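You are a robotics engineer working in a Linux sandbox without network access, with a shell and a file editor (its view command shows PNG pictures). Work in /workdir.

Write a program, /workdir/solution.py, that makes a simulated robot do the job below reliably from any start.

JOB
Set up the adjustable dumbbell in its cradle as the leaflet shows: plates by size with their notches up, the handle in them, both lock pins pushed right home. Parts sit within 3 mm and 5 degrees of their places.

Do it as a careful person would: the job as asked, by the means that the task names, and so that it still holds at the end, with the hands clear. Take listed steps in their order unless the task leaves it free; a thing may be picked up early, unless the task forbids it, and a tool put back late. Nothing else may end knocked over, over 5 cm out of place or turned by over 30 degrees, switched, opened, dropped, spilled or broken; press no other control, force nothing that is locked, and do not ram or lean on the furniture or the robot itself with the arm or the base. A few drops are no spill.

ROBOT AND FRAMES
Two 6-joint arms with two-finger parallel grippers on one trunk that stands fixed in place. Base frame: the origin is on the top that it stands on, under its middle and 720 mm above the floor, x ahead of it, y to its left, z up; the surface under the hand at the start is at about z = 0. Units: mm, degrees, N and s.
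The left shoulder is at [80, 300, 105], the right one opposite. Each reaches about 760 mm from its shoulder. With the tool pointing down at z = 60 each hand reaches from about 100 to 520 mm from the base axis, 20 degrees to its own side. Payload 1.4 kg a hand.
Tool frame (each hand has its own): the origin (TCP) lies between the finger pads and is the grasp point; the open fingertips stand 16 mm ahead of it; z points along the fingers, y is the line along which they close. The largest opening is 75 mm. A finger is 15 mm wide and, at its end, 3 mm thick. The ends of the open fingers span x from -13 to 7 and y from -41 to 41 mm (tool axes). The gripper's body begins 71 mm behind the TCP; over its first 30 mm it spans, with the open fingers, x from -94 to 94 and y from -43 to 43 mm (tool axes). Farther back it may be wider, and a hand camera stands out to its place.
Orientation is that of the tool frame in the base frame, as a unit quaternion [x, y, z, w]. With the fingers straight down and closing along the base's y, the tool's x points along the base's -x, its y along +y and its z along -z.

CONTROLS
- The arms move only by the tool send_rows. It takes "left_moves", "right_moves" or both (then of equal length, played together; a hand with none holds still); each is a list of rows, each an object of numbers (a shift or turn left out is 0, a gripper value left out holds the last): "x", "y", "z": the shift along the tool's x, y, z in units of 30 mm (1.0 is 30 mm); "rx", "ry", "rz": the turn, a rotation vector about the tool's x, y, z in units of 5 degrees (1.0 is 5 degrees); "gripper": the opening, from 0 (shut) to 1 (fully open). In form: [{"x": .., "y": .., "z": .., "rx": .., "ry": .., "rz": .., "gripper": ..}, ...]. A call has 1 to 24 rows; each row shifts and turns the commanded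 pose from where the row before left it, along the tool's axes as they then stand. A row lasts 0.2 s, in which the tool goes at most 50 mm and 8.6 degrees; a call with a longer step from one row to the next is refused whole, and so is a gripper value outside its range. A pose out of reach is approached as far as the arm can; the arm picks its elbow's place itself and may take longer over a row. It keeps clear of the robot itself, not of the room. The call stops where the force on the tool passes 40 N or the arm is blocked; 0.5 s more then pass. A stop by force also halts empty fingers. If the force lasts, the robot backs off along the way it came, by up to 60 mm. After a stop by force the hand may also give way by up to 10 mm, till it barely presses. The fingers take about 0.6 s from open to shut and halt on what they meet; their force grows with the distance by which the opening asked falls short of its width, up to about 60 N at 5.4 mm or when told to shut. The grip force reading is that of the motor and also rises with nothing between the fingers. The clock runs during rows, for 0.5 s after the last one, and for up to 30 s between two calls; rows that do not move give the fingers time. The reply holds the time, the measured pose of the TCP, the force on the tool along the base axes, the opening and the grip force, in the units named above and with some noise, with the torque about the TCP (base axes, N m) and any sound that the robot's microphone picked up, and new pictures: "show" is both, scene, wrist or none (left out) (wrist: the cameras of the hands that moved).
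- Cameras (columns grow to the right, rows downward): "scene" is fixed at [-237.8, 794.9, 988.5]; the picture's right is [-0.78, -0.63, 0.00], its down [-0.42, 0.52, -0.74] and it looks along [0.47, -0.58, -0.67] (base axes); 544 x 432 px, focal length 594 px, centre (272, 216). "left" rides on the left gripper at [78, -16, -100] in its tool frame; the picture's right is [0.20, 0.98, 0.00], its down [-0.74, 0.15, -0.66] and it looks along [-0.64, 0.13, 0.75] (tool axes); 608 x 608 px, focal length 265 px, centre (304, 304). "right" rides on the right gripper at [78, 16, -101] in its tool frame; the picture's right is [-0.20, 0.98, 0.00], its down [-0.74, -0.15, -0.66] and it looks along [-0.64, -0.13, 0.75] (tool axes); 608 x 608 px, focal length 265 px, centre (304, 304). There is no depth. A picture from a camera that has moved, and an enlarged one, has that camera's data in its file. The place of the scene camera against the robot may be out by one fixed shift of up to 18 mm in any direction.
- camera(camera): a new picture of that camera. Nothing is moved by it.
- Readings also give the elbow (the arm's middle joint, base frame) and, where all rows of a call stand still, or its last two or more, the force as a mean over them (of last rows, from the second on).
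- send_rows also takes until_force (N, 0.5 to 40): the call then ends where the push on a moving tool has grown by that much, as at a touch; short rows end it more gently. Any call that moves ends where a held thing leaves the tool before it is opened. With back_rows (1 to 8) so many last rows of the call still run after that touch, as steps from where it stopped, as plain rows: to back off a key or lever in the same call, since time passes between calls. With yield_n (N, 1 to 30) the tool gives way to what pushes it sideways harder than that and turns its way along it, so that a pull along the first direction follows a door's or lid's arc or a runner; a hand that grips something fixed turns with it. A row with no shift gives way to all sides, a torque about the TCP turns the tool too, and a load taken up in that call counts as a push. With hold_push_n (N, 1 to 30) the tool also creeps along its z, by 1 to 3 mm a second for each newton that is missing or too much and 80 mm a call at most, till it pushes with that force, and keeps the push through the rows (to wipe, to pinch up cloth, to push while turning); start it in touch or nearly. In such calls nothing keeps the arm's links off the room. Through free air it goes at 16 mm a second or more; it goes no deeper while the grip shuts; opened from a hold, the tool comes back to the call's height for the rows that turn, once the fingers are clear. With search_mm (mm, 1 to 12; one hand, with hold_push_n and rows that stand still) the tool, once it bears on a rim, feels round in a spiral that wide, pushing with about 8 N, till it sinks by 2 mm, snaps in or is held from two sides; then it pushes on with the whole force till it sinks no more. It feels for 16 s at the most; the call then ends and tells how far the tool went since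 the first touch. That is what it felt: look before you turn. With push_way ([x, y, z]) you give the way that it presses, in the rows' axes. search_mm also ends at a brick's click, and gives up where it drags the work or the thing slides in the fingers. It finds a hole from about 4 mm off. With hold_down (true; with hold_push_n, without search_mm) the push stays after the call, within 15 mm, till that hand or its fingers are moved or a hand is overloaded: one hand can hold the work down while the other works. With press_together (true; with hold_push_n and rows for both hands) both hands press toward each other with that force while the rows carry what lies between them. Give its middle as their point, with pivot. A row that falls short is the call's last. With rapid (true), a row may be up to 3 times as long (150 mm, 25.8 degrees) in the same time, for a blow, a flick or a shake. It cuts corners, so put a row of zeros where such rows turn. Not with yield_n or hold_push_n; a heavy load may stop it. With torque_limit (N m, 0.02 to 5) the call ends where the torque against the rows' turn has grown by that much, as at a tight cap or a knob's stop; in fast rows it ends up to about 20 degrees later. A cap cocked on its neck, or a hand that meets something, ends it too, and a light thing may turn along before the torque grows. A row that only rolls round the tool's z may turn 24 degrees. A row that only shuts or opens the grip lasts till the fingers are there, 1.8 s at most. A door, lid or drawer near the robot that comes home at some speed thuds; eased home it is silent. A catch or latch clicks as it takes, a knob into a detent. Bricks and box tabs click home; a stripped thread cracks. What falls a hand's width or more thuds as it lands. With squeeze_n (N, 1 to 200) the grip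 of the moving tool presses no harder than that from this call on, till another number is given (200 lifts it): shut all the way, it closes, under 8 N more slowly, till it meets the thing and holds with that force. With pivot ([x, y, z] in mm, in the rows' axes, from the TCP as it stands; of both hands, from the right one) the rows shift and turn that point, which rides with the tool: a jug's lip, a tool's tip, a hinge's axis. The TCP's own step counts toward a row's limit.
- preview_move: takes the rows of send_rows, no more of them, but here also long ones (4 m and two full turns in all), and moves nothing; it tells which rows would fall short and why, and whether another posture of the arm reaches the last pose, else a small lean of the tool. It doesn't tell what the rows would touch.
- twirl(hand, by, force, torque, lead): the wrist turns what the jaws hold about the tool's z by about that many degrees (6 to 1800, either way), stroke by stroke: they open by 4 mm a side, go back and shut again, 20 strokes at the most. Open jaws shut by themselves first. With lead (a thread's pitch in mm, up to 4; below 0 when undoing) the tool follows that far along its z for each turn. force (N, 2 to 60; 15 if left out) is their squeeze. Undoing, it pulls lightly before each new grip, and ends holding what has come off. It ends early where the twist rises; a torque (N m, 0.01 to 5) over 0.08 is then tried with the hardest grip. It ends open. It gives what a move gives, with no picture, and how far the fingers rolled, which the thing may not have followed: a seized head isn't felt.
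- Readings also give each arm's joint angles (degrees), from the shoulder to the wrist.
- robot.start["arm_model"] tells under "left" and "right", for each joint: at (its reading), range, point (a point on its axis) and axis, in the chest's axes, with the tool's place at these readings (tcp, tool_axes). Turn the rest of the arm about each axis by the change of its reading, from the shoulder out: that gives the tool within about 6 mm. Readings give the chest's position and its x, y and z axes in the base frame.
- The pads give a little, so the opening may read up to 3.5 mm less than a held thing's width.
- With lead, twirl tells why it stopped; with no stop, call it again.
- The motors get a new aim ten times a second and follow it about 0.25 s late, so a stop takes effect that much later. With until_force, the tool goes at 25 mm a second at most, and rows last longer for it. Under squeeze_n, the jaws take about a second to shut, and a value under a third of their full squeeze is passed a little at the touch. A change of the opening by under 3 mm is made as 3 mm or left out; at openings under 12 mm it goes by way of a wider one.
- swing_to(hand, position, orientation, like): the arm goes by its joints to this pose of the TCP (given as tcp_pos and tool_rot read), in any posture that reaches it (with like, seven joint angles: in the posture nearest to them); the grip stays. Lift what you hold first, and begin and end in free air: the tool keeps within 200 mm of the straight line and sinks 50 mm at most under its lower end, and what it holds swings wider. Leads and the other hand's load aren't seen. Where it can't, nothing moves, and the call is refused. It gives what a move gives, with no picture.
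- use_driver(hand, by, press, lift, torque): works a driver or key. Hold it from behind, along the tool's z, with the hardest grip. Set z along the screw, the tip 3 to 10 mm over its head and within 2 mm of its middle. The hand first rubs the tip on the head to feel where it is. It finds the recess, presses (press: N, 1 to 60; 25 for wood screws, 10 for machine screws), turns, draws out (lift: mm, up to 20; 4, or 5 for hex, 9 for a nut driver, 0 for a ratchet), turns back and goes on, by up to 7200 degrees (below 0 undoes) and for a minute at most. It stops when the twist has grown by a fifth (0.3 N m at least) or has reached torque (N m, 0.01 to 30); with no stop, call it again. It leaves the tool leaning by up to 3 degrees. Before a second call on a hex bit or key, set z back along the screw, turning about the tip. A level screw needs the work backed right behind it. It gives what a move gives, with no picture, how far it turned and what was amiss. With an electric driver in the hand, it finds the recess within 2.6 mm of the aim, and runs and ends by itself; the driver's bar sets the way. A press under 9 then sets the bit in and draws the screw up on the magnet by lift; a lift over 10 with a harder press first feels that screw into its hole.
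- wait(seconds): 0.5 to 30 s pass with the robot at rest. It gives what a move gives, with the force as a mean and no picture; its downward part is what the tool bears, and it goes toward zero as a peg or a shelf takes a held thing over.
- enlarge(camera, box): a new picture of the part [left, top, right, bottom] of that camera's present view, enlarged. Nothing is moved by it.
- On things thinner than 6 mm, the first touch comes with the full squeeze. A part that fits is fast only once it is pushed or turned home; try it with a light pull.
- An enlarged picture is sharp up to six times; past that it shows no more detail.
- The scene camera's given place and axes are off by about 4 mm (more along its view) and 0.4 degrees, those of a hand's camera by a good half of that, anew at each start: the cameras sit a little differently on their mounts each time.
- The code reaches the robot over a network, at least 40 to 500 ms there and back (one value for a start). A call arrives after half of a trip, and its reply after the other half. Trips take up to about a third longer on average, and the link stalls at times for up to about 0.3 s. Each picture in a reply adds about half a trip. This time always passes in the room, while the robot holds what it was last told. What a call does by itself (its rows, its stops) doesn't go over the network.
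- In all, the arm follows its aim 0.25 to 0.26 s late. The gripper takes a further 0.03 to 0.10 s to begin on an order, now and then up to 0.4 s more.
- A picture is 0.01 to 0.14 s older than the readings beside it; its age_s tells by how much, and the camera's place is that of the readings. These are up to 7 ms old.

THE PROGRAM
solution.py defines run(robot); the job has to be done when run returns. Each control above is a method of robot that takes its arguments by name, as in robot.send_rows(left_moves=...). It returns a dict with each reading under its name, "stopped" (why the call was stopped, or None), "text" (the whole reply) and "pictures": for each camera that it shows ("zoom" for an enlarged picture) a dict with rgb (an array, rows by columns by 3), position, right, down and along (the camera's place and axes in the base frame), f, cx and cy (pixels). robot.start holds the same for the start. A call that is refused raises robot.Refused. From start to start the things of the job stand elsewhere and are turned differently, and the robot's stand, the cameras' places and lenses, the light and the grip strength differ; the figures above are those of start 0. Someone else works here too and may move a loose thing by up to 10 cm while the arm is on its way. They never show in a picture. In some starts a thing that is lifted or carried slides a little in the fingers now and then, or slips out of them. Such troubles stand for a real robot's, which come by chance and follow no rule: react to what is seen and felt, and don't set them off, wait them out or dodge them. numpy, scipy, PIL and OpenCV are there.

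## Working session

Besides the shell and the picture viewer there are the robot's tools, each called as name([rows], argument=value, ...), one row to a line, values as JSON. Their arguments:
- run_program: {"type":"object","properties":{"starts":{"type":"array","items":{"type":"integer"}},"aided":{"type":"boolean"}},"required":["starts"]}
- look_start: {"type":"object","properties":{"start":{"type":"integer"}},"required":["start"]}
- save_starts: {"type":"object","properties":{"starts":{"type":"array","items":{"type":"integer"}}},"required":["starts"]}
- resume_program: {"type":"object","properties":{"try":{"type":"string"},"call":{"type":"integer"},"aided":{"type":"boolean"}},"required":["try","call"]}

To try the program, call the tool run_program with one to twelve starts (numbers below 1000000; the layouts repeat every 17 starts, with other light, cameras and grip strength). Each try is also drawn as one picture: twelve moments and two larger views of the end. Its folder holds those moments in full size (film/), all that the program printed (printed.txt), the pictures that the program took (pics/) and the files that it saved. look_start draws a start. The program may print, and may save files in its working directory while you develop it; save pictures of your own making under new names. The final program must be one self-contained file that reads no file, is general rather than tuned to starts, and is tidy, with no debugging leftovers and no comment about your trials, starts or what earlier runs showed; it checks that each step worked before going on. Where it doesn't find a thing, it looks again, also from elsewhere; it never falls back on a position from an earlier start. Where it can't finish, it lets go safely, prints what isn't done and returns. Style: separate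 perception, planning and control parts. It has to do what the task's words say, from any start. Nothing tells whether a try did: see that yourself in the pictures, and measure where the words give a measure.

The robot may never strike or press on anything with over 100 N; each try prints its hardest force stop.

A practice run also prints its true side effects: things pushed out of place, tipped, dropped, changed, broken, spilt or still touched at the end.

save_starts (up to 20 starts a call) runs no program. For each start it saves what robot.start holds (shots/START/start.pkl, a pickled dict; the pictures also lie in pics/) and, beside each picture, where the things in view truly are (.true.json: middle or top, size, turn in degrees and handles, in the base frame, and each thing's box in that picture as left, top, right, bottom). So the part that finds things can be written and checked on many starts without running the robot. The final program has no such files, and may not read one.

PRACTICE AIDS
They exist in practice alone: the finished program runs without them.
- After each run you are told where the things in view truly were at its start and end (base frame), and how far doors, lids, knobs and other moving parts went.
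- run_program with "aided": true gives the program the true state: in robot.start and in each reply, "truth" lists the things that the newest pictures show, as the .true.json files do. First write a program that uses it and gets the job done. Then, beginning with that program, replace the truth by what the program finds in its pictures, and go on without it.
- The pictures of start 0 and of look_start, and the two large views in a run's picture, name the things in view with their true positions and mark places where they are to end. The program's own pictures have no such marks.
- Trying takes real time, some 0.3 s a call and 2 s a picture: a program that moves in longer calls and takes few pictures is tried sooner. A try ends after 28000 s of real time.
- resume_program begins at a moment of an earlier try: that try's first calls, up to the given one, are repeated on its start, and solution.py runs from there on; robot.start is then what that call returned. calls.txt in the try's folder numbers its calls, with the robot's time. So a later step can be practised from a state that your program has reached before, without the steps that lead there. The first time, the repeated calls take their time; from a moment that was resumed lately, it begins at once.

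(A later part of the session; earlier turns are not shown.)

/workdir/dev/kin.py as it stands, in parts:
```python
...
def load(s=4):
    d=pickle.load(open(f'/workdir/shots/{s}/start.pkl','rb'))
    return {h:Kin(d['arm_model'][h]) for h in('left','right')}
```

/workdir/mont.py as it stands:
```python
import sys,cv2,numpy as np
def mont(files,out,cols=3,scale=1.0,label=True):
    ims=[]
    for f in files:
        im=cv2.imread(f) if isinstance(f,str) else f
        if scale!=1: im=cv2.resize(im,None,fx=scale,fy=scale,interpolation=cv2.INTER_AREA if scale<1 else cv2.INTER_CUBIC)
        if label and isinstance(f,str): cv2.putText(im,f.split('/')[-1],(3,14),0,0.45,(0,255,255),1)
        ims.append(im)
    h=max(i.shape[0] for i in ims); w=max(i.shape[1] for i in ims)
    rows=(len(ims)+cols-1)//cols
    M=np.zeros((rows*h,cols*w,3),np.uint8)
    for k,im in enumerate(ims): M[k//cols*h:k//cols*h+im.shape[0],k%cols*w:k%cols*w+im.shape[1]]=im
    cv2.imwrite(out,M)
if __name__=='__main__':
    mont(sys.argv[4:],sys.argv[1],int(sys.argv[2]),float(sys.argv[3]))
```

View /workdir/pics/m.png

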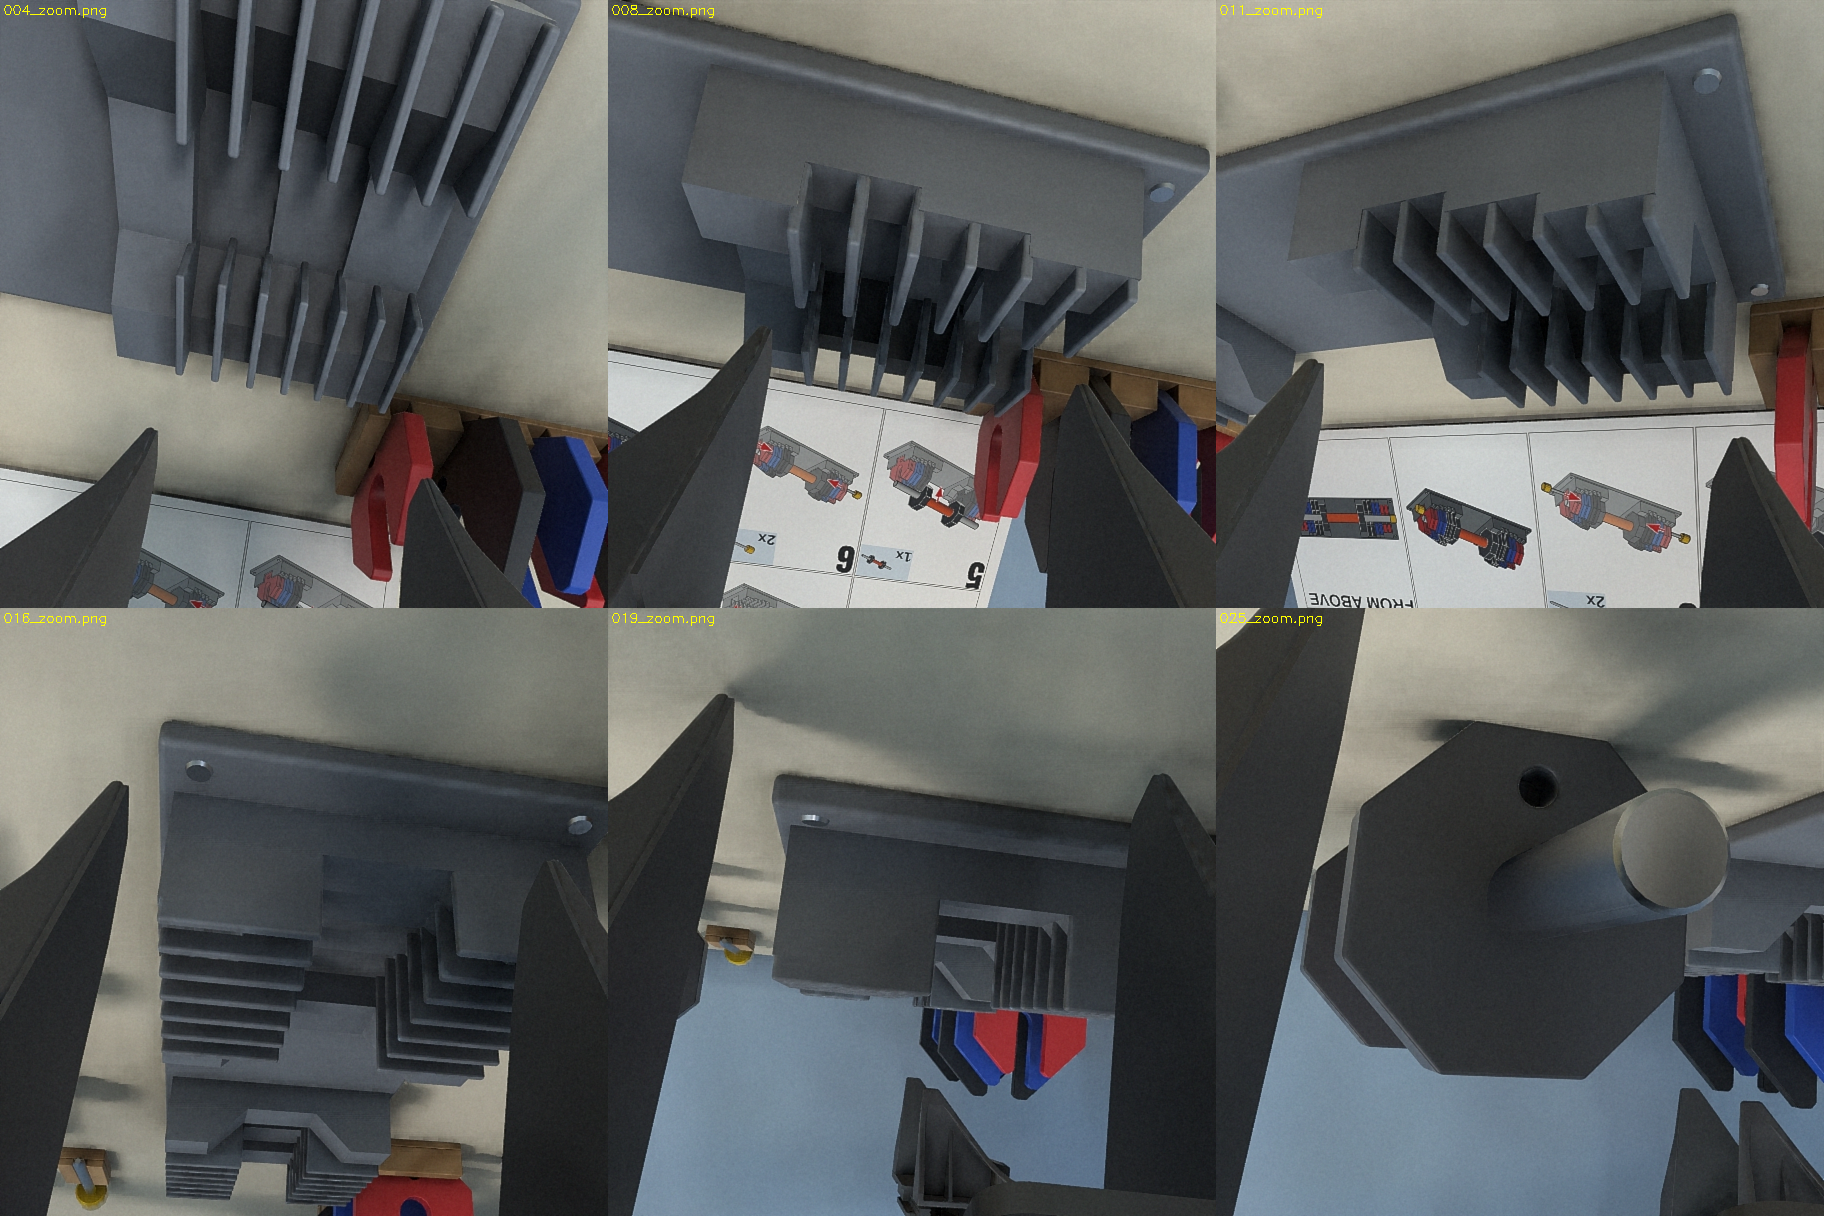

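View /workdir/pics/m2.png

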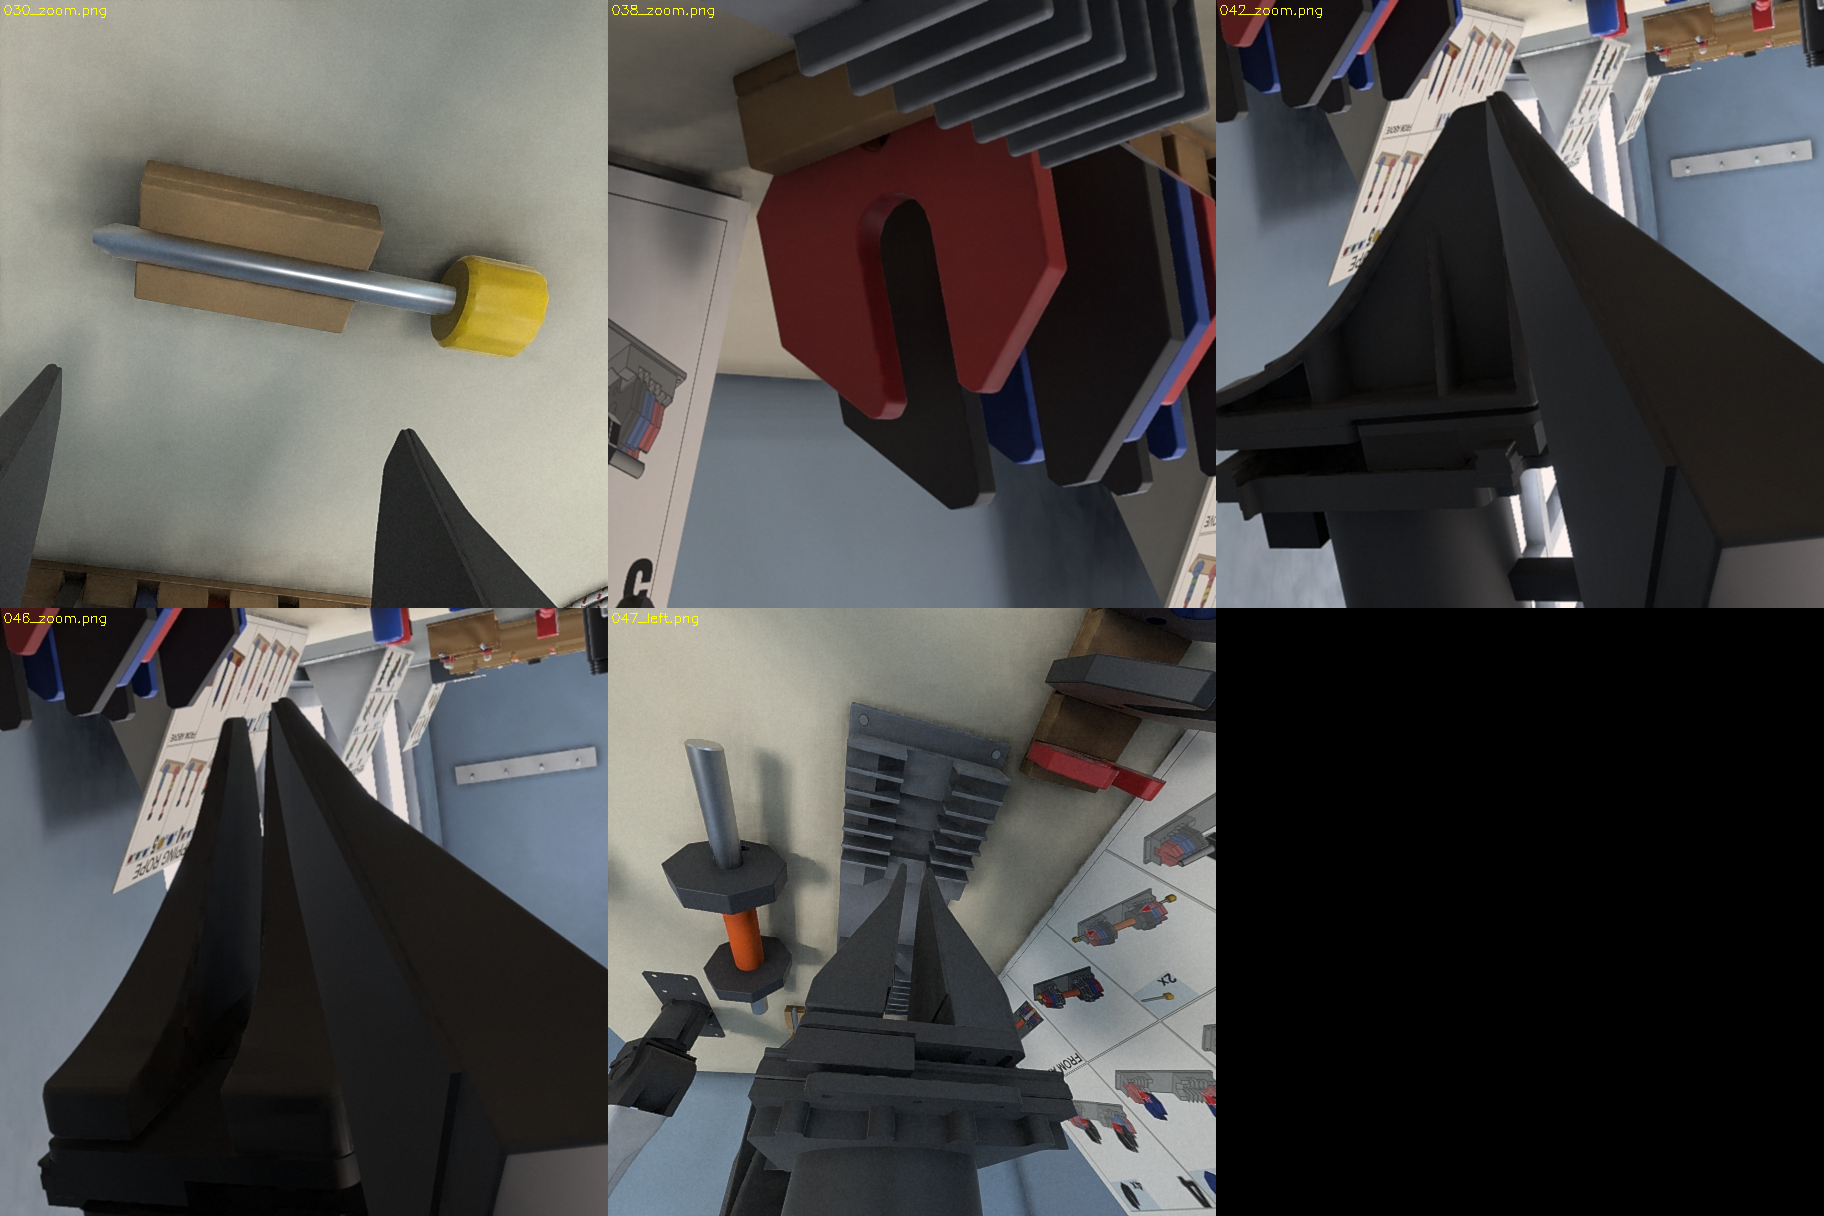

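```bash
cd /workdir/dev; cat > util.py <<'E'
import json,cv2,numpy as np,sys,glob,pickle
sys.path.insert(0,'/workdir')
from mont import mont
np.set_printoptions(precision=2,suppress=True,linewidth=200)
def loadpic(f):
    d=json.load(open(f[:-4]+'.json'));d={k:(np.array(v) if isinstance(v,list) else v) for k,v in d.items()}
    d['rgb']=cv2.imread(f)[:,:,::-1].copy();return d
def ray(p,u,v): return p['along']+p['right']*(u-p['cx'])/p['f']+p['down']*(v-p['cy'])/p['f']
def onz(p,u,v,z):
    r=ray(p,u,v);return p['position']+r*(z-p['position'][2])/r[2]
E
python3 -c "
from util import *
p=loadpic('../runs/003_start4/pics/007_zoom.png');q=loadpic('../runs/003_start4/pics/008_zoom.png')
print('base',onz(p,44,335,0),onz(p,109,76,8),onz(q,425,404,0),onz(q,453,129,8))
for z in (45,55): print(z,[onz(p,u,v,z) for u,v in [(84,292),(104,206),(124,130),(144,48),(293,335),(311,243),(328,170),(345,83)]], onz(q,183,312,z),onz(q,403,350,z))
print('block bottom',onz(p,356,375,8),onz(p,81,322,8),onz(q,112,333,8))
print('collar top',onz(p,357,345,40),onz(p,406,98,40))
"
cd ..; python3 mont.py pics/m.png 2 1.6 runs/003_start4/pics/007_zoom.png runs/005_start4/pics/008_zoom.png
```

```text
base [297.37 170.46   0.  ] [416.54 170.03   8.  ] [ 297.36 -192.74    0.  ] [ 417.2 -191.6    8. ]
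45 [array([300.54, 151.24,  45.  ]), array([338.94, 152.  ,  45.  ]), array([374.08, 151.77,  45.  ]), array([413.  , 152.14,  45.  ]), array([298.71,  66.56,  45.  ]), array([339.21,  67.28,  45.  ]), array([372.54,  66.79,  45.  ]), array([413.19,  67.51,  45.  ])] [298.64 -89.14  45.  ] [ 299.74 -174.24   45.  ]
55 [array([296.34, 149.57,  55.  ]), array([334.34, 150.32,  55.  ]), array([369.12, 150.09,  55.  ]), array([407.63, 150.46,  55.  ]), array([294.53,  65.77,  55.  ]), array([334.61,  66.48,  55.  ]), array([367.6,  66. ,  55. ]), array([407.83,  66.71,  55.  ])] [294.47 -88.32  55.  ] [ 295.55 -172.53   55.  ]
block bottom [301.95  41.06   8.  ] [302.77 155.56   8.  ] [299.53 -65.47   8.  ]
collar top [301.56  41.4   40.  ] [413.92  41.95  40.  ]
```

```bash
cd /workdir/dev; cat > vis0.py <<'E'
import numpy as np,cv2
from scipy.spatial.transform import Rotation as Rot
from scipy.spatial import ConvexHull
def pose(p=(0,0,0),R=None):
    T=np.eye(4);T[:3,3]=p
    if R is not None:T[:3,:3]=R
    return T
def inv(T): return pose(-T[:3,:3].T@T[:3,3],T[:3,:3].T)
def turn(v): return Rot.from_rotvec(v,degrees=True).as_matrix()
def app(T,P): return P@T[:3,:3].T+T[:3,3]
COL=dict(grey=(90,95,105),table=(165,165,150),red=(140,35,40),blue=(30,50,125),black=(45,45,45),collar=(55,55,60),steel=(120,130,135),orange=(170,65,20),yellow=(170,145,15),wood=(120,90,55),finger=(50,50,50))
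class Shape:
    def __init__(s,prisms):
        N=[];D=[];first=[];A=[];B=[];col=[];own=[]
        for k,(poly,y0,y1,c) in enumerate(prisms):
            q=np.array(poly,float);e=np.roll(q,-1,0)-q
            n=np.c_[e[:,1],-e[:,0]];n/=np.linalg.norm(n,axis=1)[:,None]
            if (n[0]@(q[0]-q.mean(0)))<0:n=-n
            y0,y1=min(y0,y1),max(y0,y1)
            first.append(len(N));N+=[(a,0,b) for a,b in n]+[(0,-1,0),(0,1,0)];D+=list((n*q).sum(1))+[-y0,y1]
            lo=np.c_[q[:,0],np.full(len(q),y0),q[:,1]];hi=lo+[0,y1-y0,0]
            A+=[lo,hi,lo];B+=[np.roll(lo,-1,0),np.roll(hi,-1,0),hi];col.append(np.log(COL[c]));own+=[k]*(3*len(q))
        s.N=np.array(N,float);s.D=np.array(D,float);s.first=np.array(first);s.A=np.vstack(A);s.B=np.vstack(B);s.col=np.array(col);s.own=np.array(own)
        s.piece=np.repeat(np.arange(len(first)),np.diff(np.r_[s.first,len(N)]))
    def trace(s,T,rays):
        N=s.N@T[:3,:3].T;D=s.D+N@T[:3,3]
        den=(rays@N.T).astype(np.float32);den[np.abs(den)<1e-9]=1e-9
        t=D.astype(np.float32)/den
        tin=np.where(den<0,t,-np.inf)
        a=np.maximum.reduceat(tin,s.first,1);b=np.minimum.reduceat(np.where(den>0,t,np.inf),s.first,1)
        a=np.where((a<b)&(a>0),a,np.inf);k=a.argmin(1);dep=a[np.arange(len(rays)),k]
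        face=np.where(s.piece==k[:,None],tin,-np.inf).argmax(1)
        return dep,N[face],s.col[k]
class View:
    def __init__(s,pic):
        s.rgb=pic['rgb'];s.f=pic['f'];s.c=np.array([pic['cx'],pic['cy']])-.5
        R=np.c_[pic['right'],pic['down'],pic['along']];s.T=pose(pic['position'],Rot.from_matrix(R).as_matrix())
        s.log=np.log(cv2.GaussianBlur(s.rgb.astype(np.float32),(0,0),.7)+12);s.h,s.w=s.rgb.shape[:2]
        s.mask=np.ones((s.h,s.w),np.uint8)
    def px(s,P): return P[...,:2]/P[...,2:]*s.f+s.c
    def rays(s,uv): return np.c_[(uv-s.c)/s.f,np.ones(len(uv))]
    def normals(s,P,d):
        t=s.px(P+d*.1)-s.px(P);t/=np.linalg.norm(t,axis=1)[:,None]+1e-12;return np.c_[-t[:,1],t[:,0]]
def trace_all(bodies,rays):
    dep=np.full(len(rays),np.inf);nrm=np.zeros((len(rays),3));col=np.tile(np.log(COL['table']),(len(rays),1))
    for sh,T in bodies:
        d,n,c=sh.trace(T,rays);m=d<dep;dep[m]=d[m];nrm[m]=n[m];col[m]=c[m]
    return dep,nrm,col
def outline(v,sh,T,others,up,spacing=3):
    L=np.linalg.norm(sh.B-sh.A,axis=1);n=np.maximum(1,(L/spacing).astype(int))
    e=np.repeat(np.arange(len(L)),n);fr=(np.arange(len(e))-np.repeat(np.cumsum(n)-n,n)+.5)/n[e]
    P=app(T,sh.A[e]+(sh.B-sh.A)[e]*fr[:,None]);d=((sh.B-sh.A)/L[:,None])[e]@T[:3,:3].T
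    uv=v.px(P);ok=(P[:,2]>20)&(uv>4).all(1)&(uv<[v.w-5,v.h-5]).all(1)
    ok[ok]=v.mask[uv[ok,1].astype(int),uv[ok,0].astype(int)]>0
    e,fr,P,d,uv=e[ok],fr[ok],P[ok],d[ok],uv[ok]
    bodies=[(sh,T)]+others
    ok=trace_all(bodies,v.rays(uv))[0]>P[:,2]-.3
    e,fr,P,d,uv=e[ok],fr[ok],P[ok],d[ok],uv[ok]
    nn=v.normals(P,d);off=.25*v.f/P[:,2:]
    S=[]
    for sg in(-1,1):
        r=v.rays(uv+sg*off*nn);dep,nr,col=trace_all(bodies,r)
        far=np.minimum(dep-P[:,2],15)
        S.append((col+(.35*(nr@up)*np.isfinite(dep)-.015*np.maximum(far-2,0))[:,None],far))
    con=S[1][0]-S[0][0]
    ok=(np.linalg.norm(con,axis=1)>.25)&(np.minimum(S[0][1],S[1][1])>-3)
    return dict(e=e[ok],fr=fr[ok],P=P[ok],d=d[ok],con=con[ok])
def match(v,P,d,con,reach):
    uv=v.px(P);nn=v.normals(P,d);k=np.arange(-reach-1.5,reach+1.6,.5);tt=np.c_[nn[:,1],-nn[:,0]]
    prof=0
    for a in(-1.5,0,1.5):
        g=(uv[:,None]+a*tt[:,None]+k[None,:,None]*nn[:,None]).astype(np.float32)
        prof=prof+cv2.remap(v.log,g[...,0],g[...,1],cv2.INTER_LINEAR,borderMode=cv2.BORDER_REPLICATE)/3
    prof=np.einsum('nkc,nc->nk',prof,con/np.linalg.norm(con,axis=1)[:,None])
    g=prof[:,2:]-prof[:,:-2];k=k[1:-1]
    pk=(g[:,1:-1]>=g[:,:-2])&(g[:,1:-1]>g[:,2:])
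    sc=np.where(pk,np.maximum(g[:,1:-1],0)*np.exp(-.5*(k[1:-1]/(.7*reach))**2),0)
    j=sc.argmax(1)+1;i=np.arange(len(P));a,b,c=g[i,j-1],g[i,j],g[i,j+1]
    off=k[j]+.25*np.clip((a-c)/np.minimum(a-2*b+c,-1e-6),-1,1)
    w=np.where(sc.max(1)>0,np.clip((b-.02)/.08,0,1),0)
    return uv+off[:,None]*nn,nn,w,off
def draw(v,P,img=None,col=(0,255,0),s=2):
    if img is None: img=cv2.resize(np.clip(v.rgb[:,:,::-1]*1.3,0,255).astype(np.uint8),None,fx=s,fy=s,interpolation=cv2.INTER_CUBIC)
    for u in v.px(P): cv2.circle(img,tuple(int(x) for x in ((u+.5)*s-.5)*16),12,col,-1,cv2.LINE_AA,4)
    return img
def box(x0,x1,z0,z1): return [(x0,z0),(x1,z0),(x1,z1),(x0,z1)]
E
cat > cradle_cal.py <<'E'
from util import *
from vis0 import *
G0=dict(Lb=181,Wb=60,Hb=8,W=56,yc0=53,y0=77,pitch=14,t=2.4,Hd=48,xi=17,Fc=22,Hc=38,Fl=10,Hl=26,Fm=16,Hm=32,Fs=22,Hs=38,ac=17,al=22,am=19.5,as_=17,ye=162.2,yl=77,ym=105,ys=133)
def cradle(g):
    P=[(box(-g['Wb'],g['Wb'],0,g['Hb']),-g['Lb'],g['Lb'],'grey')]
    for s in(-1,1):
        for F,H,a,ya,yb in[('Fc','Hc','ac','yc0','yl'),('Fl','Hl','al','yl','ym'),('Fm','Hm','am','ym','ys'),('Fs','Hs','as_','ys','ye')]:
            F,H,a,ya,yb=g[F],g[H],g[a],s*g[ya],s*g[yb]
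            P.append((box(-g['W'],g['W'],g['Hb'],F),ya,yb,'grey'))
            for m in(-1,1): P.append(([(m*a,F),(m*g['W'],F),(m*g['W'],H),(m*(a+H-F),H)],ya,yb,'grey'))
        for k in range(7):
            y=s*(g['y0']+k*g['pitch'])
            for m in(-1,1): P.append((box(m*g['xi'],m*g['W'],g['Hb'],g['Hd']),y-g['t']/2,y+g['t']/2,'grey'))
    return Shape(P)
def shift_search(v,o,R,step=1):
    uv=v.px(o['P']);nn=v.normals(o['P'],o['d']);c=o['con']/np.linalg.norm(o['con'],axis=1)[:,None]
    L=cv2.GaussianBlur(v.log,(0,0),step*.7);gx=cv2.Sobel(L,cv2.CV_32F,1,0)/8;gy=cv2.Sobel(L,cv2.CV_32F,0,1)/8
    sel=np.random.default_rng(0).permutation(len(uv))[:400];uv,nn,c=uv[sel],nn[sel],c[sel]
    sh=np.mgrid[-R:R+1:step,-R:R+1:step].reshape(2,-1).T
    q=np.rint(uv[None]+sh[:,None]).astype(int);x=np.clip(q[...,0],0,v.w-1);y=np.clip(q[...,1],0,v.h-1)
    r=np.einsum('snc,nc->sn',gx[y,x]*nn[:,:1]+gy[y,x]*nn[:,1:],c)
    return sh[np.tanh(r*step/.08).sum(1).argmax()]
def jac(v,P,nn):
    z=P[:,2:];g=np.c_[nn*v.f/z,-(nn*P[:,:2]).sum(1,keepdims=True)*v.f/z**2]
    return np.c_[g,np.cross(P,g)*np.pi/180]
def refine(v,sh,T,others=(),reaches=(8,6,4,3,2,2),sig=(10,10,10,2,2,2)):
    tot=np.zeros(6)
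    for r in reaches:
        o=outline(v,sh,T,list(others),T[:3,2])
        for it in range(2):
            P=app(T,sh.A[o['e']]+(sh.B-sh.A)[o['e']]*o['fr'][:,None])
            tg,nn,w,off=match(v,P,o['d'],o['con'],r);J=jac(v,P,nn);x=np.zeros(6);L=np.diag(1/np.array(sig)**2.)*10
            for k in range(5):
                W=w/(1+((off-J@x)/(r/3))**2)**2
                x=np.linalg.solve(J.T@(J*W[:,None])+L,J.T@(W*off)-L@tot)
            tot+=x;T=pose(x[:3],turn(x[3:]))@T
    return T,o,w,off
def finger_mask(v,hand):
    # crude, open fingers
    uv=np.array([(0,400),(55,370),(222,238),(240,245),(205,440),(300,415),(360,415),(365,265),(390,262),(530,450),(608,608),(0,608)],float)
    uv=(uv-303.5)/264.7
    if hand=='right':uv[:,0]*=-1
    cv2.fillPoly(v.mask,[np.int32(uv*v.f+v.c)],0)
if __name__=='__main__':
    files=['003_start4/pics/006_zoom','003_start4/pics/007_zoom','003_start4/pics/008_zoom']+['004_start4/pics/'+a for a in('011_left','012_zoom','015_left','082_left','085_zoom')]+['005_start4/pics/'+a for a in('004_zoom','008_zoom','011_zoom','016_zoom','019_zoom')]
    g=dict(G0);sh=cradle(g);TW=pose((355,-20,0));V=[];Ts=[];ims=[]
    for f in files:
        v=View(loadpic('../runs/'+f+'.png'))
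        if v.h==608: finger_mask(v,'left')
        T=inv(v.T)@TW;o=outline(v,sh,T,[],T[:3,2]);st=3 if v.f>400 else 2
        s=shift_search(v,o,25*st,st);T=pose(R=turn(np.degrees([-s[1]/v.f,s[0]/v.f,0])))@T
        T,o,w,off=refine(v,sh,T,reaches=(14,10,8,6,4,3));V.append(v);Ts.append(T)
        E=inv(v.T)@TW@inv(T);print(f,s,E[:3,3],Rot.from_matrix(E[:3,:3]).as_rotvec(degrees=True),np.median(np.abs(off)))
        ims.append(draw(v,o['P'],s=1))
    pickle.dump((files,Ts),open('cr0.pkl','wb'))
    mont(ims[:12],'../pics/m.png',4,.8)
E
time python3 cradle_cal.py
```

```text
003_start4/pics/006_zoom [-12 -12] [ 5.16 -2.92  9.68] [-0.31  0.23 -0.13] 0.7628348831268756
003_start4/pics/007_zoom [-24  -6] [ 5.52 -0.65  0.14] [-0.19  0.22 -0.11] 0.7711676185652566
003_start4/pics/008_zoom [-21  -3] [4.57 1.05 2.67] [-0.04  0.19 -0.05] 0.8757454333649721
004_start4/pics/011_left [  8 -14] [-7.29  1.19  4.89] [-2.8   0.24  0.23] 0.537457428578713
004_start4/pics/012_zoom [ 12 -15] [-3.29 -0.7  -1.27] [-2.04 -0.32 -0.28] 0.9985943440203763
004_start4/pics/015_left [ 12 -16] [-8.41  0.56  4.09] [-2.64  0.12  0.48] 0.5180210751479836
004_start4/pics/082_left [ -6 -10] [0.22 9.09 4.29] [0.36 1.5  2.02] 0.6442887217346746
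004_start4/pics/085_zoom [ -9 -15] [-2.12 10.33 -1.31] [1.28 1.62 2.3 ] 0.7532113913667191
005_start4/pics/004_zoom [ 12 -12] [-2.33 -3.75 -1.91] [-2.53 -0.44 -0.08] 0.9769890057766231
005_start4/pics/008_zoom [ 60 -48] [ 0.96  4.29 -1.89] [-3.87 -6.49 -0.09] 1.6782656389694148
005_start4/pics/011_zoom [-39 -54] [-5.74 -6.84 -3.49] [-5.67  4.15  0.54] 1.5885136551991064
005_start4/pics/016_zoom [-12 -18] [ 2.89 -0.34  5.28] [-1.35  0.43  2.18] 1.4842583056621867
005_start4/pics/019_zoom [-3  0] [1.65 3.97 4.  ] [1.15 0.26 2.17] 0.7866593494240911
real	0m5.148s
user	0m9.476s
sys	0m0.403s
```

View /workdir/pics/m.png

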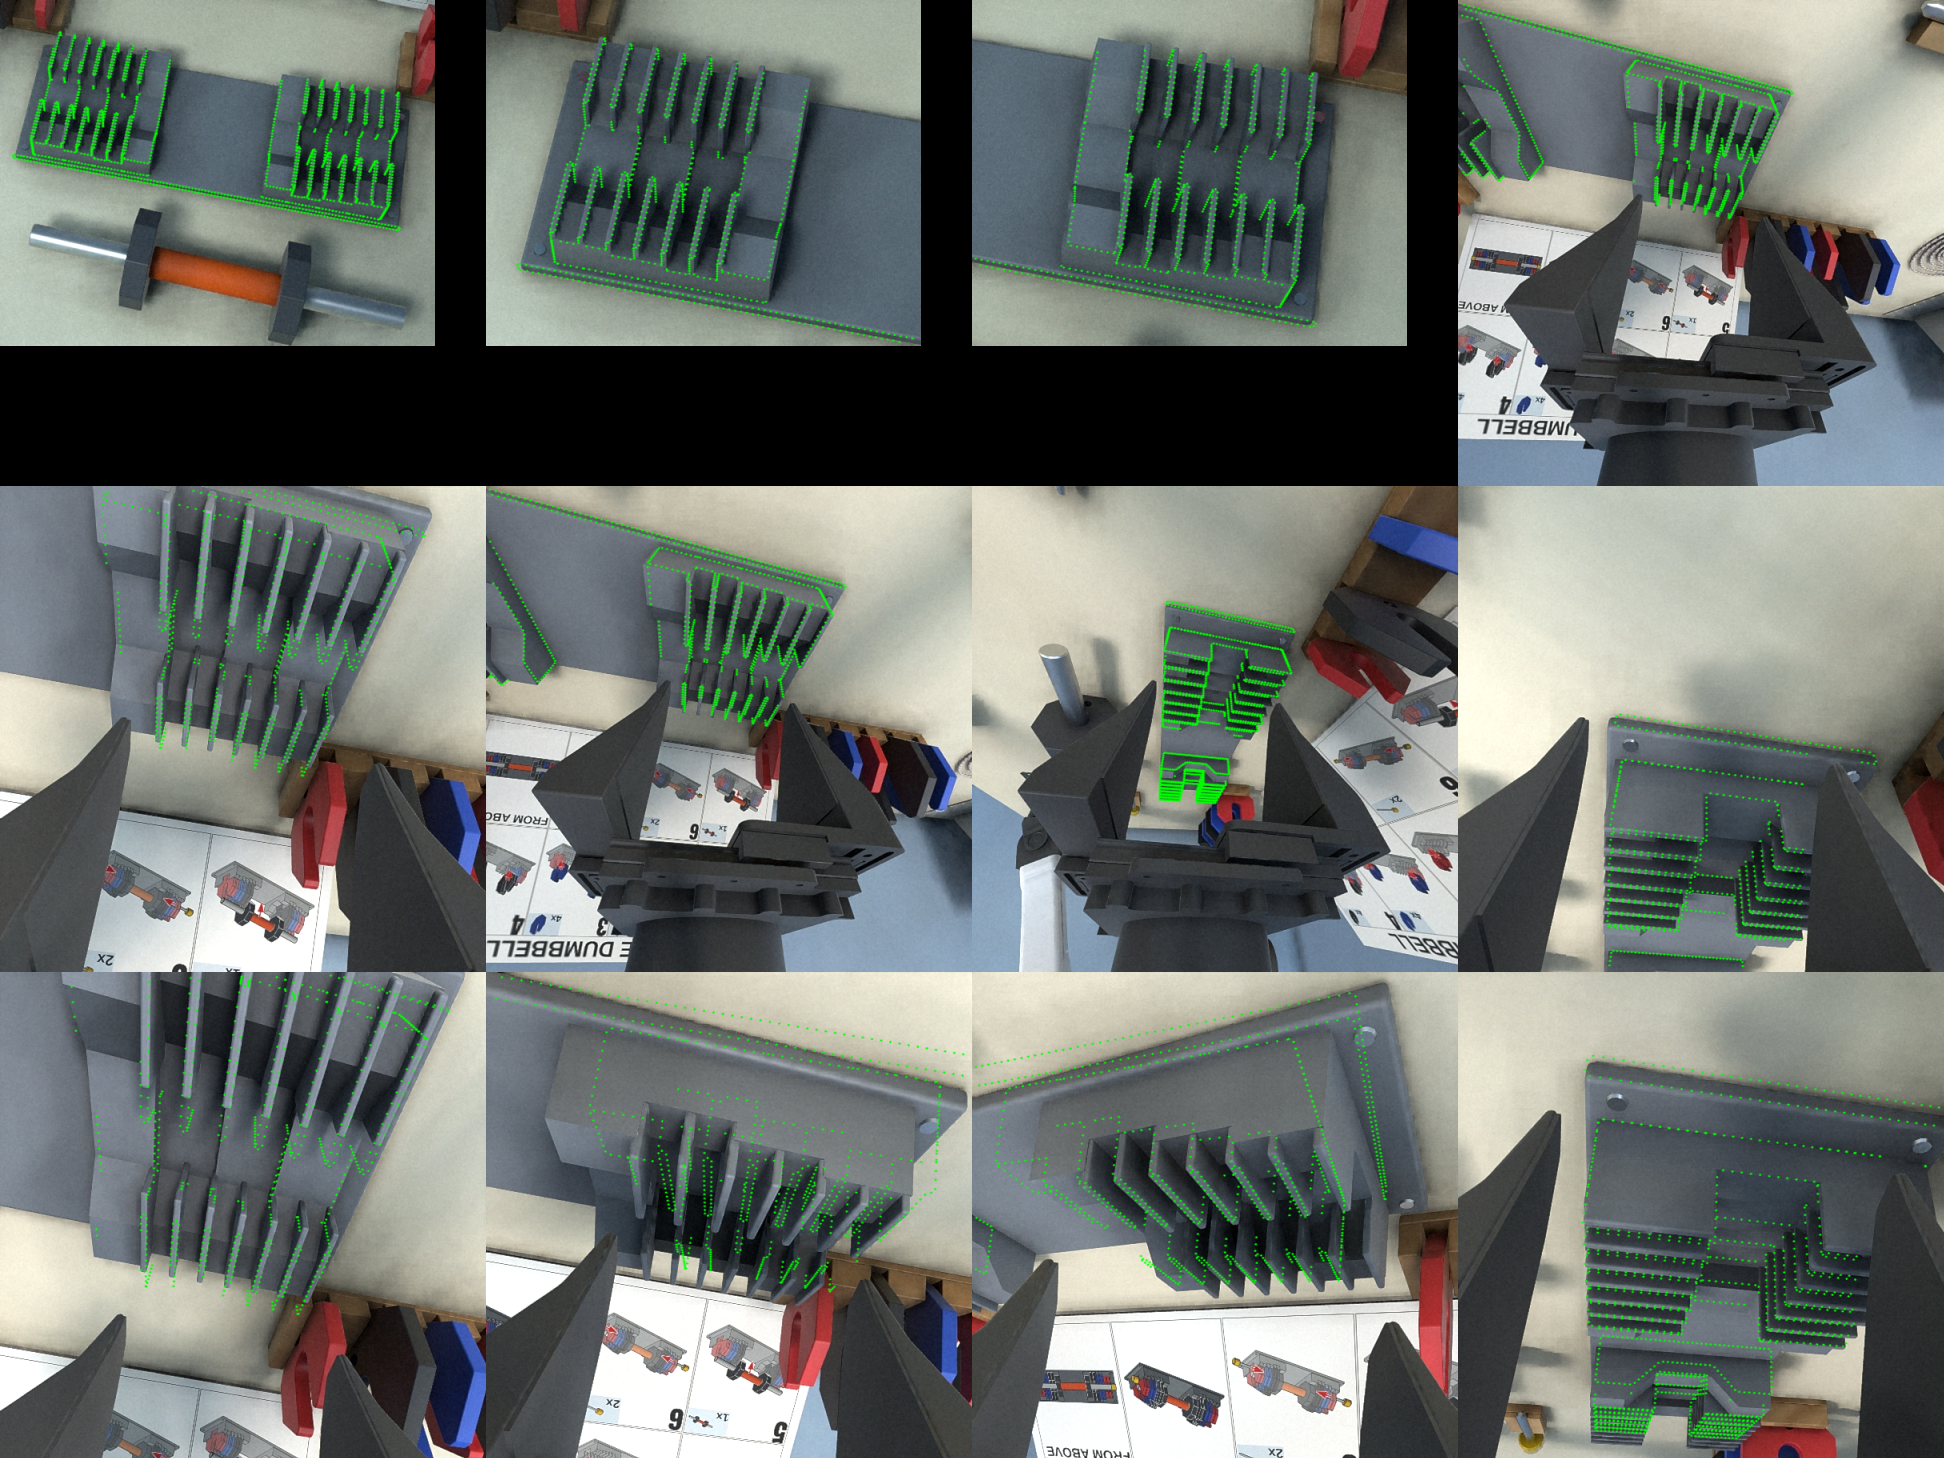

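```bash
cd /workdir/dev; cat > cr1.py <<'E'
from cradle_cal import *
from scipy.optimize import least_squares
files,Ts=pickle.load(open('cr0.pkl','rb'))
V=[View(loadpic('../runs/'+f+'.png')) for f in files]
for v in V:
    if v.h==608: finger_mask(v,'left')
def d(k): return f'y0+{k}*14'
picks={9:[('-W,yc0,Hb',100,65),('-W,yc0,Hc',74,182),('-W,yl,Hl',200,162),('-W,ym,Hl',314,187),('-W,ym,Hm',312,210),('-W,ys,Hm',423,234),('-W,ys,Hs',421,255),('-W,ye,Hs',532,279),('-W,ye,Hb',537,170),('-(ac+Hc-Fc),yc0,Hc',92,238),(f'W,{d(0)},Hd',201,385),(f'-W,{d(0)},Hd',185,231)]+[(f'-xi,{d(k)},Hd',*u) for k,u in enumerate([(194,307),(241,316),(287,324),(332,333),(376,341),(419,349),(461,357)])],
10:[('-W,yc0,Hb',86,163),('-W,yc0,Hc',72,260),('-W,yl,Hl',147,210),('-W,ym,Hl',230,192),('-W,ys,Hm',323,193),('-W,ye,Hs',438,193),('-W,ye,Hb',448,70),('-Wb,Lb,0',517,15)]+[(f'-xi,{d(k+1)},Hd',*u) for k,u in enumerate([(249,323),(291,319),(332,314),(374,309),(420,304),(470,298)])]+[(f'W,{d(k)},Hd',*u) for k,u in enumerate([(306,406),(338,404),(370,402),(404,400),(438,398),(474,396),(514,393)])],
11:[('-W,ye,Hb',174,185),('-W,ye,Hd',160,314),('-xi,ye,Fs',322,248),('xi,ye,Fs',454,263),('-xi,ye,Hd',320,330),('xi,ye,Hd',458,347),('-Wb,Lb,0',168,113),('-W,-ye,Hd',166,586),('-ac,-yc0,Fc',245,502),('ac,-yc0,Fc',310,506),('-W,-yc0,Hb',172,469),('-W,-yc0,Hc',166,535)],
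12:[('-W,ye,Hb',182,218),('-W,ye,Hd',165,365),('-xi,ye,Fs',332,292),('xi,ye,Fs',465,307),('-xi,ye,Hd',324,387),('-Wb,Lb,0',172,167)],
1:[('-Wb,Lb,0',44,335),('Wb,Lb,Hb',109,76),(f'-W,{d(6)},Hd',84,292),(f'-xi,{d(6)},Hd',104,206),(f'xi,{d(6)},Hd',124,130),(f'W,{d(6)},Hd',144,48),(f'-W,{d(0)},Hd',293,335),(f'-xi,{d(0)},Hd',311,243),(f'xi,{d(0)},Hd',328,170),(f'W,{d(0)},Hd',345,83),('-W,yc0,Hb',356,375),('W,yc0,Hc',406,98)]}
keys=[k for k in G0 if k not in('pitch',)]
def unpack(x):
    g=dict(G0);g.update(zip(keys,x));TT=list(Ts)
    for j,i in enumerate(picks):
        y=x[len(keys)+6*j:][:6];TT[i]=pose(y[:3],turn(y[3:]))@Ts[i]
    return g,TT
def res(x):
    g,TT=unpack(x);r=[]
    for i,pk in picks.items():
        P=np.array([eval(a,{},g) for a,_,_ in pk],float);r.append((V[i].px(app(TT[i],P))-np.array([b[1:] for b in pk])).ravel())
    r.append((x[:len(keys)]-[G0[k] for k in keys])/10);r.append([(g['y0']-77.5)*5]);r.append(x[len(keys):]/20)
    return np.concatenate(r)
s=least_squares(res,np.r_[[G0[k] for k in keys],np.zeros(6*len(picks))],loss='soft_l1',f_scale=2)
g,Ts=unpack(s.x);print({k:round(float(v),1) for k,v in g.items()},np.abs(s.fun).max())
g['Fm']=g['Fs']-6;g['Fl']=g['Fs']-12
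for it in range(7):
    sh=cradle(g);dsh=[cradle({**g,k:g[k]+.01}) for k in keys];nk=len(keys)
    rows=[];ims=[]
    for i,v in enumerate(V):
        if it==0 and i not in picks:
            T=Ts[i];o=outline(v,sh,T,[],T[:3,2]);s=shift_search(v,o,16,1);Ts[i]=pose(R=turn(np.degrees([-s[1]/v.f,s[0]/v.f,0])))@T
        Ts[i],o,w,off=refine(v,sh,Ts[i],reaches=(8,6,5) if it==0 else (4,))
        T=Ts[i];o=outline(v,sh,T,[],T[:3,2],1.5);tg,nn,w,off=match(v,o['P'],o['d'],o['con'],5 if it<3 else 3)
        J=np.zeros((len(w),nk+6*len(V)));Jp=jac(v,o['P'],nn);J[:,nk+6*i:][:,:6]=Jp
        for j,s2 in enumerate(dsh):
            P=app(T,s2.A[o['e']]+(s2.B-s2.A)[o['e']]*o['fr'][:,None]);J[:,j]=((P-o['P'])*Jp[:,:3]).sum(1)/.01
        rows.append((J,off,w));ims.append(draw(v,o['P'][::2],s=1))
    J,off,w=[np.concatenate(a) for a in zip(*rows)];x=np.zeros(J.shape[1])
    for k in range(6):
        W=w/(1+((off-J@x)/1.5)**2)**2;x=np.linalg.solve(J.T@(J*W[:,None])+np.eye(len(x))*2,J.T@(W*off))
    for j,k in enumerate(keys):g[k]+=x[j]
    for i in range(len(V)):y=x[nk+6*i:][:6];Ts[i]=pose(y[:3],turn(y[3:]))@Ts[i]
    print({k:round(float(v),1) for k,v in g.items()},np.median(np.abs(off)))
TW=pose((355,-20,0))
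for f,v,T in zip(files,V,Ts):
    E=inv(v.T)@TW@inv(T);C=v.T@T;print(f,E[:3,3],Rot.from_matrix(E[:3,:3]).as_rotvec(degrees=True),C[:3,3])
pickle.dump((files,Ts,g),open('cr1.pkl','wb'))
mont([ims[i] for i in (1,4,8,9,10,11)],'../pics/m.png',3,1)
E
export OMP_NUM_THREADS=1 OPENBLAS_NUM_THREADS=1; time python3 cr1.py
```

```text
{'Lb': 178.9, 'Wb': 58.1, 'Hb': 7.8, 'W': 55.5, 'yc0': 51.9, 'y0': 77.7, 'pitch': 14.0, 't': 2.4, 'Hd': 45.7, 'xi': 17.0, 'Fc': 22.5, 'Hc': 39.9, 'Fl': 10.0, 'Hl': 27.8, 'Fm': 16.0, 'Hm': 33.9, 'Fs': 21.9, 'Hs': 39.7, 'ac': 17.0, 'al': 22.0, 'am': 19.5, 'as_': 17.0, 'ye': 162.6, 'yl': 77.9, 'ym': 105.2, 'ys': 133.0} 5.273499795408952
{'Lb': 180.2, 'Wb': 58.8, 'Hb': 7.0, 'W': 56.9, 'yc0': 52.4, 'y0': 77.9, 'pitch': 14.0, 't': 3.0, 'Hd': 45.4, 'xi': 17.3, 'Fc': 21.3, 'Hc': 39.6, 'Fl': 9.2, 'Hl': 28.1, 'Fm': 15.2, 'Hm': 34.5, 'Fs': 21.2, 'Hs': 39.7, 'ac': 17.9, 'al': 20.8, 'am': 18.2, 'as_': 17.4, 'ye': 163.4, 'yl': 78.0, 'ym': 105.5, 'ys': 133.6} 0.8000781788809477
{'Lb': 180.9, 'Wb': 59.4, 'Hb': 6.5, 'W': 57.5, 'yc0': 52.6, 'y0': 78.0, 'pitch': 14.0, 't': 3.0, 'Hd': 45.0, 'xi': 17.4, 'Fc': 20.8, 'Hc': 39.2, 'Fl': 8.8, 'Hl': 27.6, 'Fm': 14.7, 'Hm': 34.3, 'Fs': 20.7, 'Hs': 39.7, 'ac': 18.1, 'al': 20.7, 'am': 18.5, 'as_': 18.0, 'ye': 163.7, 'yl': 78.1, 'ym': 105.7, 'ys': 133.8} 0.4719494647078887
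{'Lb': 181.4, 'Wb': 59.7, 'Hb': 6.2, 'W': 57.7, 'yc0': 52.6, 'y0': 78.0, 'pitch': 14.0, 't': 3.0, 'Hd': 44.8, 'xi': 17.5, 'Fc': 20.6, 'Hc': 39.1, 'Fl': 8.6, 'Hl': 27.0, 'Fm': 14.5, 'Hm': 34.2, 'Fs': 20.4, 'Hs': 39.4, 'ac': 18.1, 'al': 20.7, 'am': 18.6, 'as_': 17.5, 'ye': 163.8, 'yl': 78.2, 'ym': 105.8, 'ys': 133.9} 0.4324011313851961
{'Lb': 181.8, 'Wb': 59.9, 'Hb': 6.1, 'W': 57.9, 'yc0': 52.7, 'y0': 78.0, 'pitch': 14.0, 't': 3.0, 'Hd': 44.8, 'xi': 17.6, 'Fc': 20.5, 'Hc': 39.0, 'Fl': 8.4, 'Hl': 26.6, 'Fm': 14.4, 'Hm': 34.1, 'Fs': 20.3, 'Hs': 39.7, 'ac': 18.0, 'al': 20.7, 'am': 18.7, 'as_': 18.2, 'ye': 163.9, 'yl': 78.2, 'ym': 105.8, 'ys': 133.9} 0.4107571998902092
{'Lb': 181.9, 'Wb': 60.0, 'Hb': 6.1, 'W': 58.0, 'yc0': 52.7, 'y0': 78.0, 'pitch': 14.0, 't': 3.0, 'Hd': 44.7, 'xi': 17.6, 'Fc': 20.5, 'Hc': 38.9, 'Fl': 8.4, 'Hl': 26.0, 'Fm': 14.3, 'Hm': 34.0, 'Fs': 20.2, 'Hs': 39.8, 'ac': 18.0, 'al': 20.6, 'am': 18.8, 'as_': 18.4, 'ye': 163.9, 'yl': 78.2, 'ym': 105.9, 'ys': 133.9} 0.40272695387854673
{'Lb': 181.9, 'Wb': 60.1, 'Hb': 6.0, 'W': 58.1, 'yc0': 52.7, 'y0': 78.1, 'pitch': 14.0, 't': 3.0, 'Hd': 44.6, 'xi': 17.6, 'Fc': 20.4, 'Hc': 38.9, 'Fl': 8.3, 'Hl': 25.5, 'Fm': 14.3, 'Hm': 33.9, 'Fs': 20.2, 'Hs': 39.9, 'ac': 18.0, 'al': 20.5, 'am': 18.9, 'as_': 18.6, 'ye': 163.9, 'yl': 78.2, 'ym': 105.9, 'ys': 133.9} 0.4049143165785567
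{'Lb': 181.8, 'Wb': 60.4, 'Hb': 6.0, 'W': 58.3, 'yc0': 52.7, 'y0': 78.1, 'pitch': 14.0, 't': 3.0, 'Hd': 44.5, 'xi': 17.6, 'Fc': 20.4, 'Hc': 38.7, 'Fl': 8.2, 'Hl': 24.7, 'Fm': 14.2, 'Hm': 33.8, 'Fs': 20.2, 'Hs': 40.0, 'ac': 17.9, 'al': 20.4, 'am': 19.1, 'as_': 18.9, 'ye': 163.8, 'yl': 78.2, 'ym': 105.9, 'ys': 133.9} 0.40196638254335937
003_start4/pics/006_zoom [10.67 -2.14  4.65] [-0.3  -0.09 -0.05] [354.31 -11.06   5.65]
003_start4/pics/007_zoom [ 26.33 -28.08   7.46] [-1.68 -0.93  0.17] [353.96 -11.68   8.42]
003_start4/pics/008_zoom [ 8.55 -6.26  4.88] [-0.51  0.02 -0.04] [354.42 -11.03   5.57]
004_start4/pics/011_left [-4.17 -1.76  6.82] [-3.02 -0.21 -0.18] [338.71 -17.86   0.41]
004_start4/pics/012_zoom [-1.96 -8.29 -2.09] [-2.59 -0.17 -0.08] [351.66 -17.86   0.22]
004_start4/pics/015_left [-5.47 -2.36  6.34] [-2.87 -0.38  0.01] [341.95 -15.9    1.16]
004_start4/pics/082_left [-1.02  6.04  2.79] [0.35 1.79 2.09] [345.12 -17.27  -0.32]
004_start4/pics/085_zoom [-0.83  4.75  3.91] [0.55 1.62 2.21] [348.9  -16.52   2.52]
005_start4/pics/004_zoom [-1.75 -9.86 -3.6 ] [-2.82 -0.05  0.13] [353.67 -18.53   3.02]
005_start4/pics/008_zoom [-5.1  -0.08  6.53] [-2.45 -0.24 -0.71] [342.21 -15.84  -6.57]
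005_start4/pics/011_zoom [-4.7   0.47  6.04] [-2.64  0.62  0.88] [341.69 -15.06  -9.78]
005_start4/pics/016_zoom [0.43 4.38 3.5 ] [0.67 1.11 2.29] [348.93 -17.52   2.48]
005_start4/pics/019_zoom [5.82 2.52 1.59] [ 1.39 -1.09  2.24] [357.29 -18.85   6.21]
real	0m13.533s
user	0m12.922s
sys	0m0.580s
```

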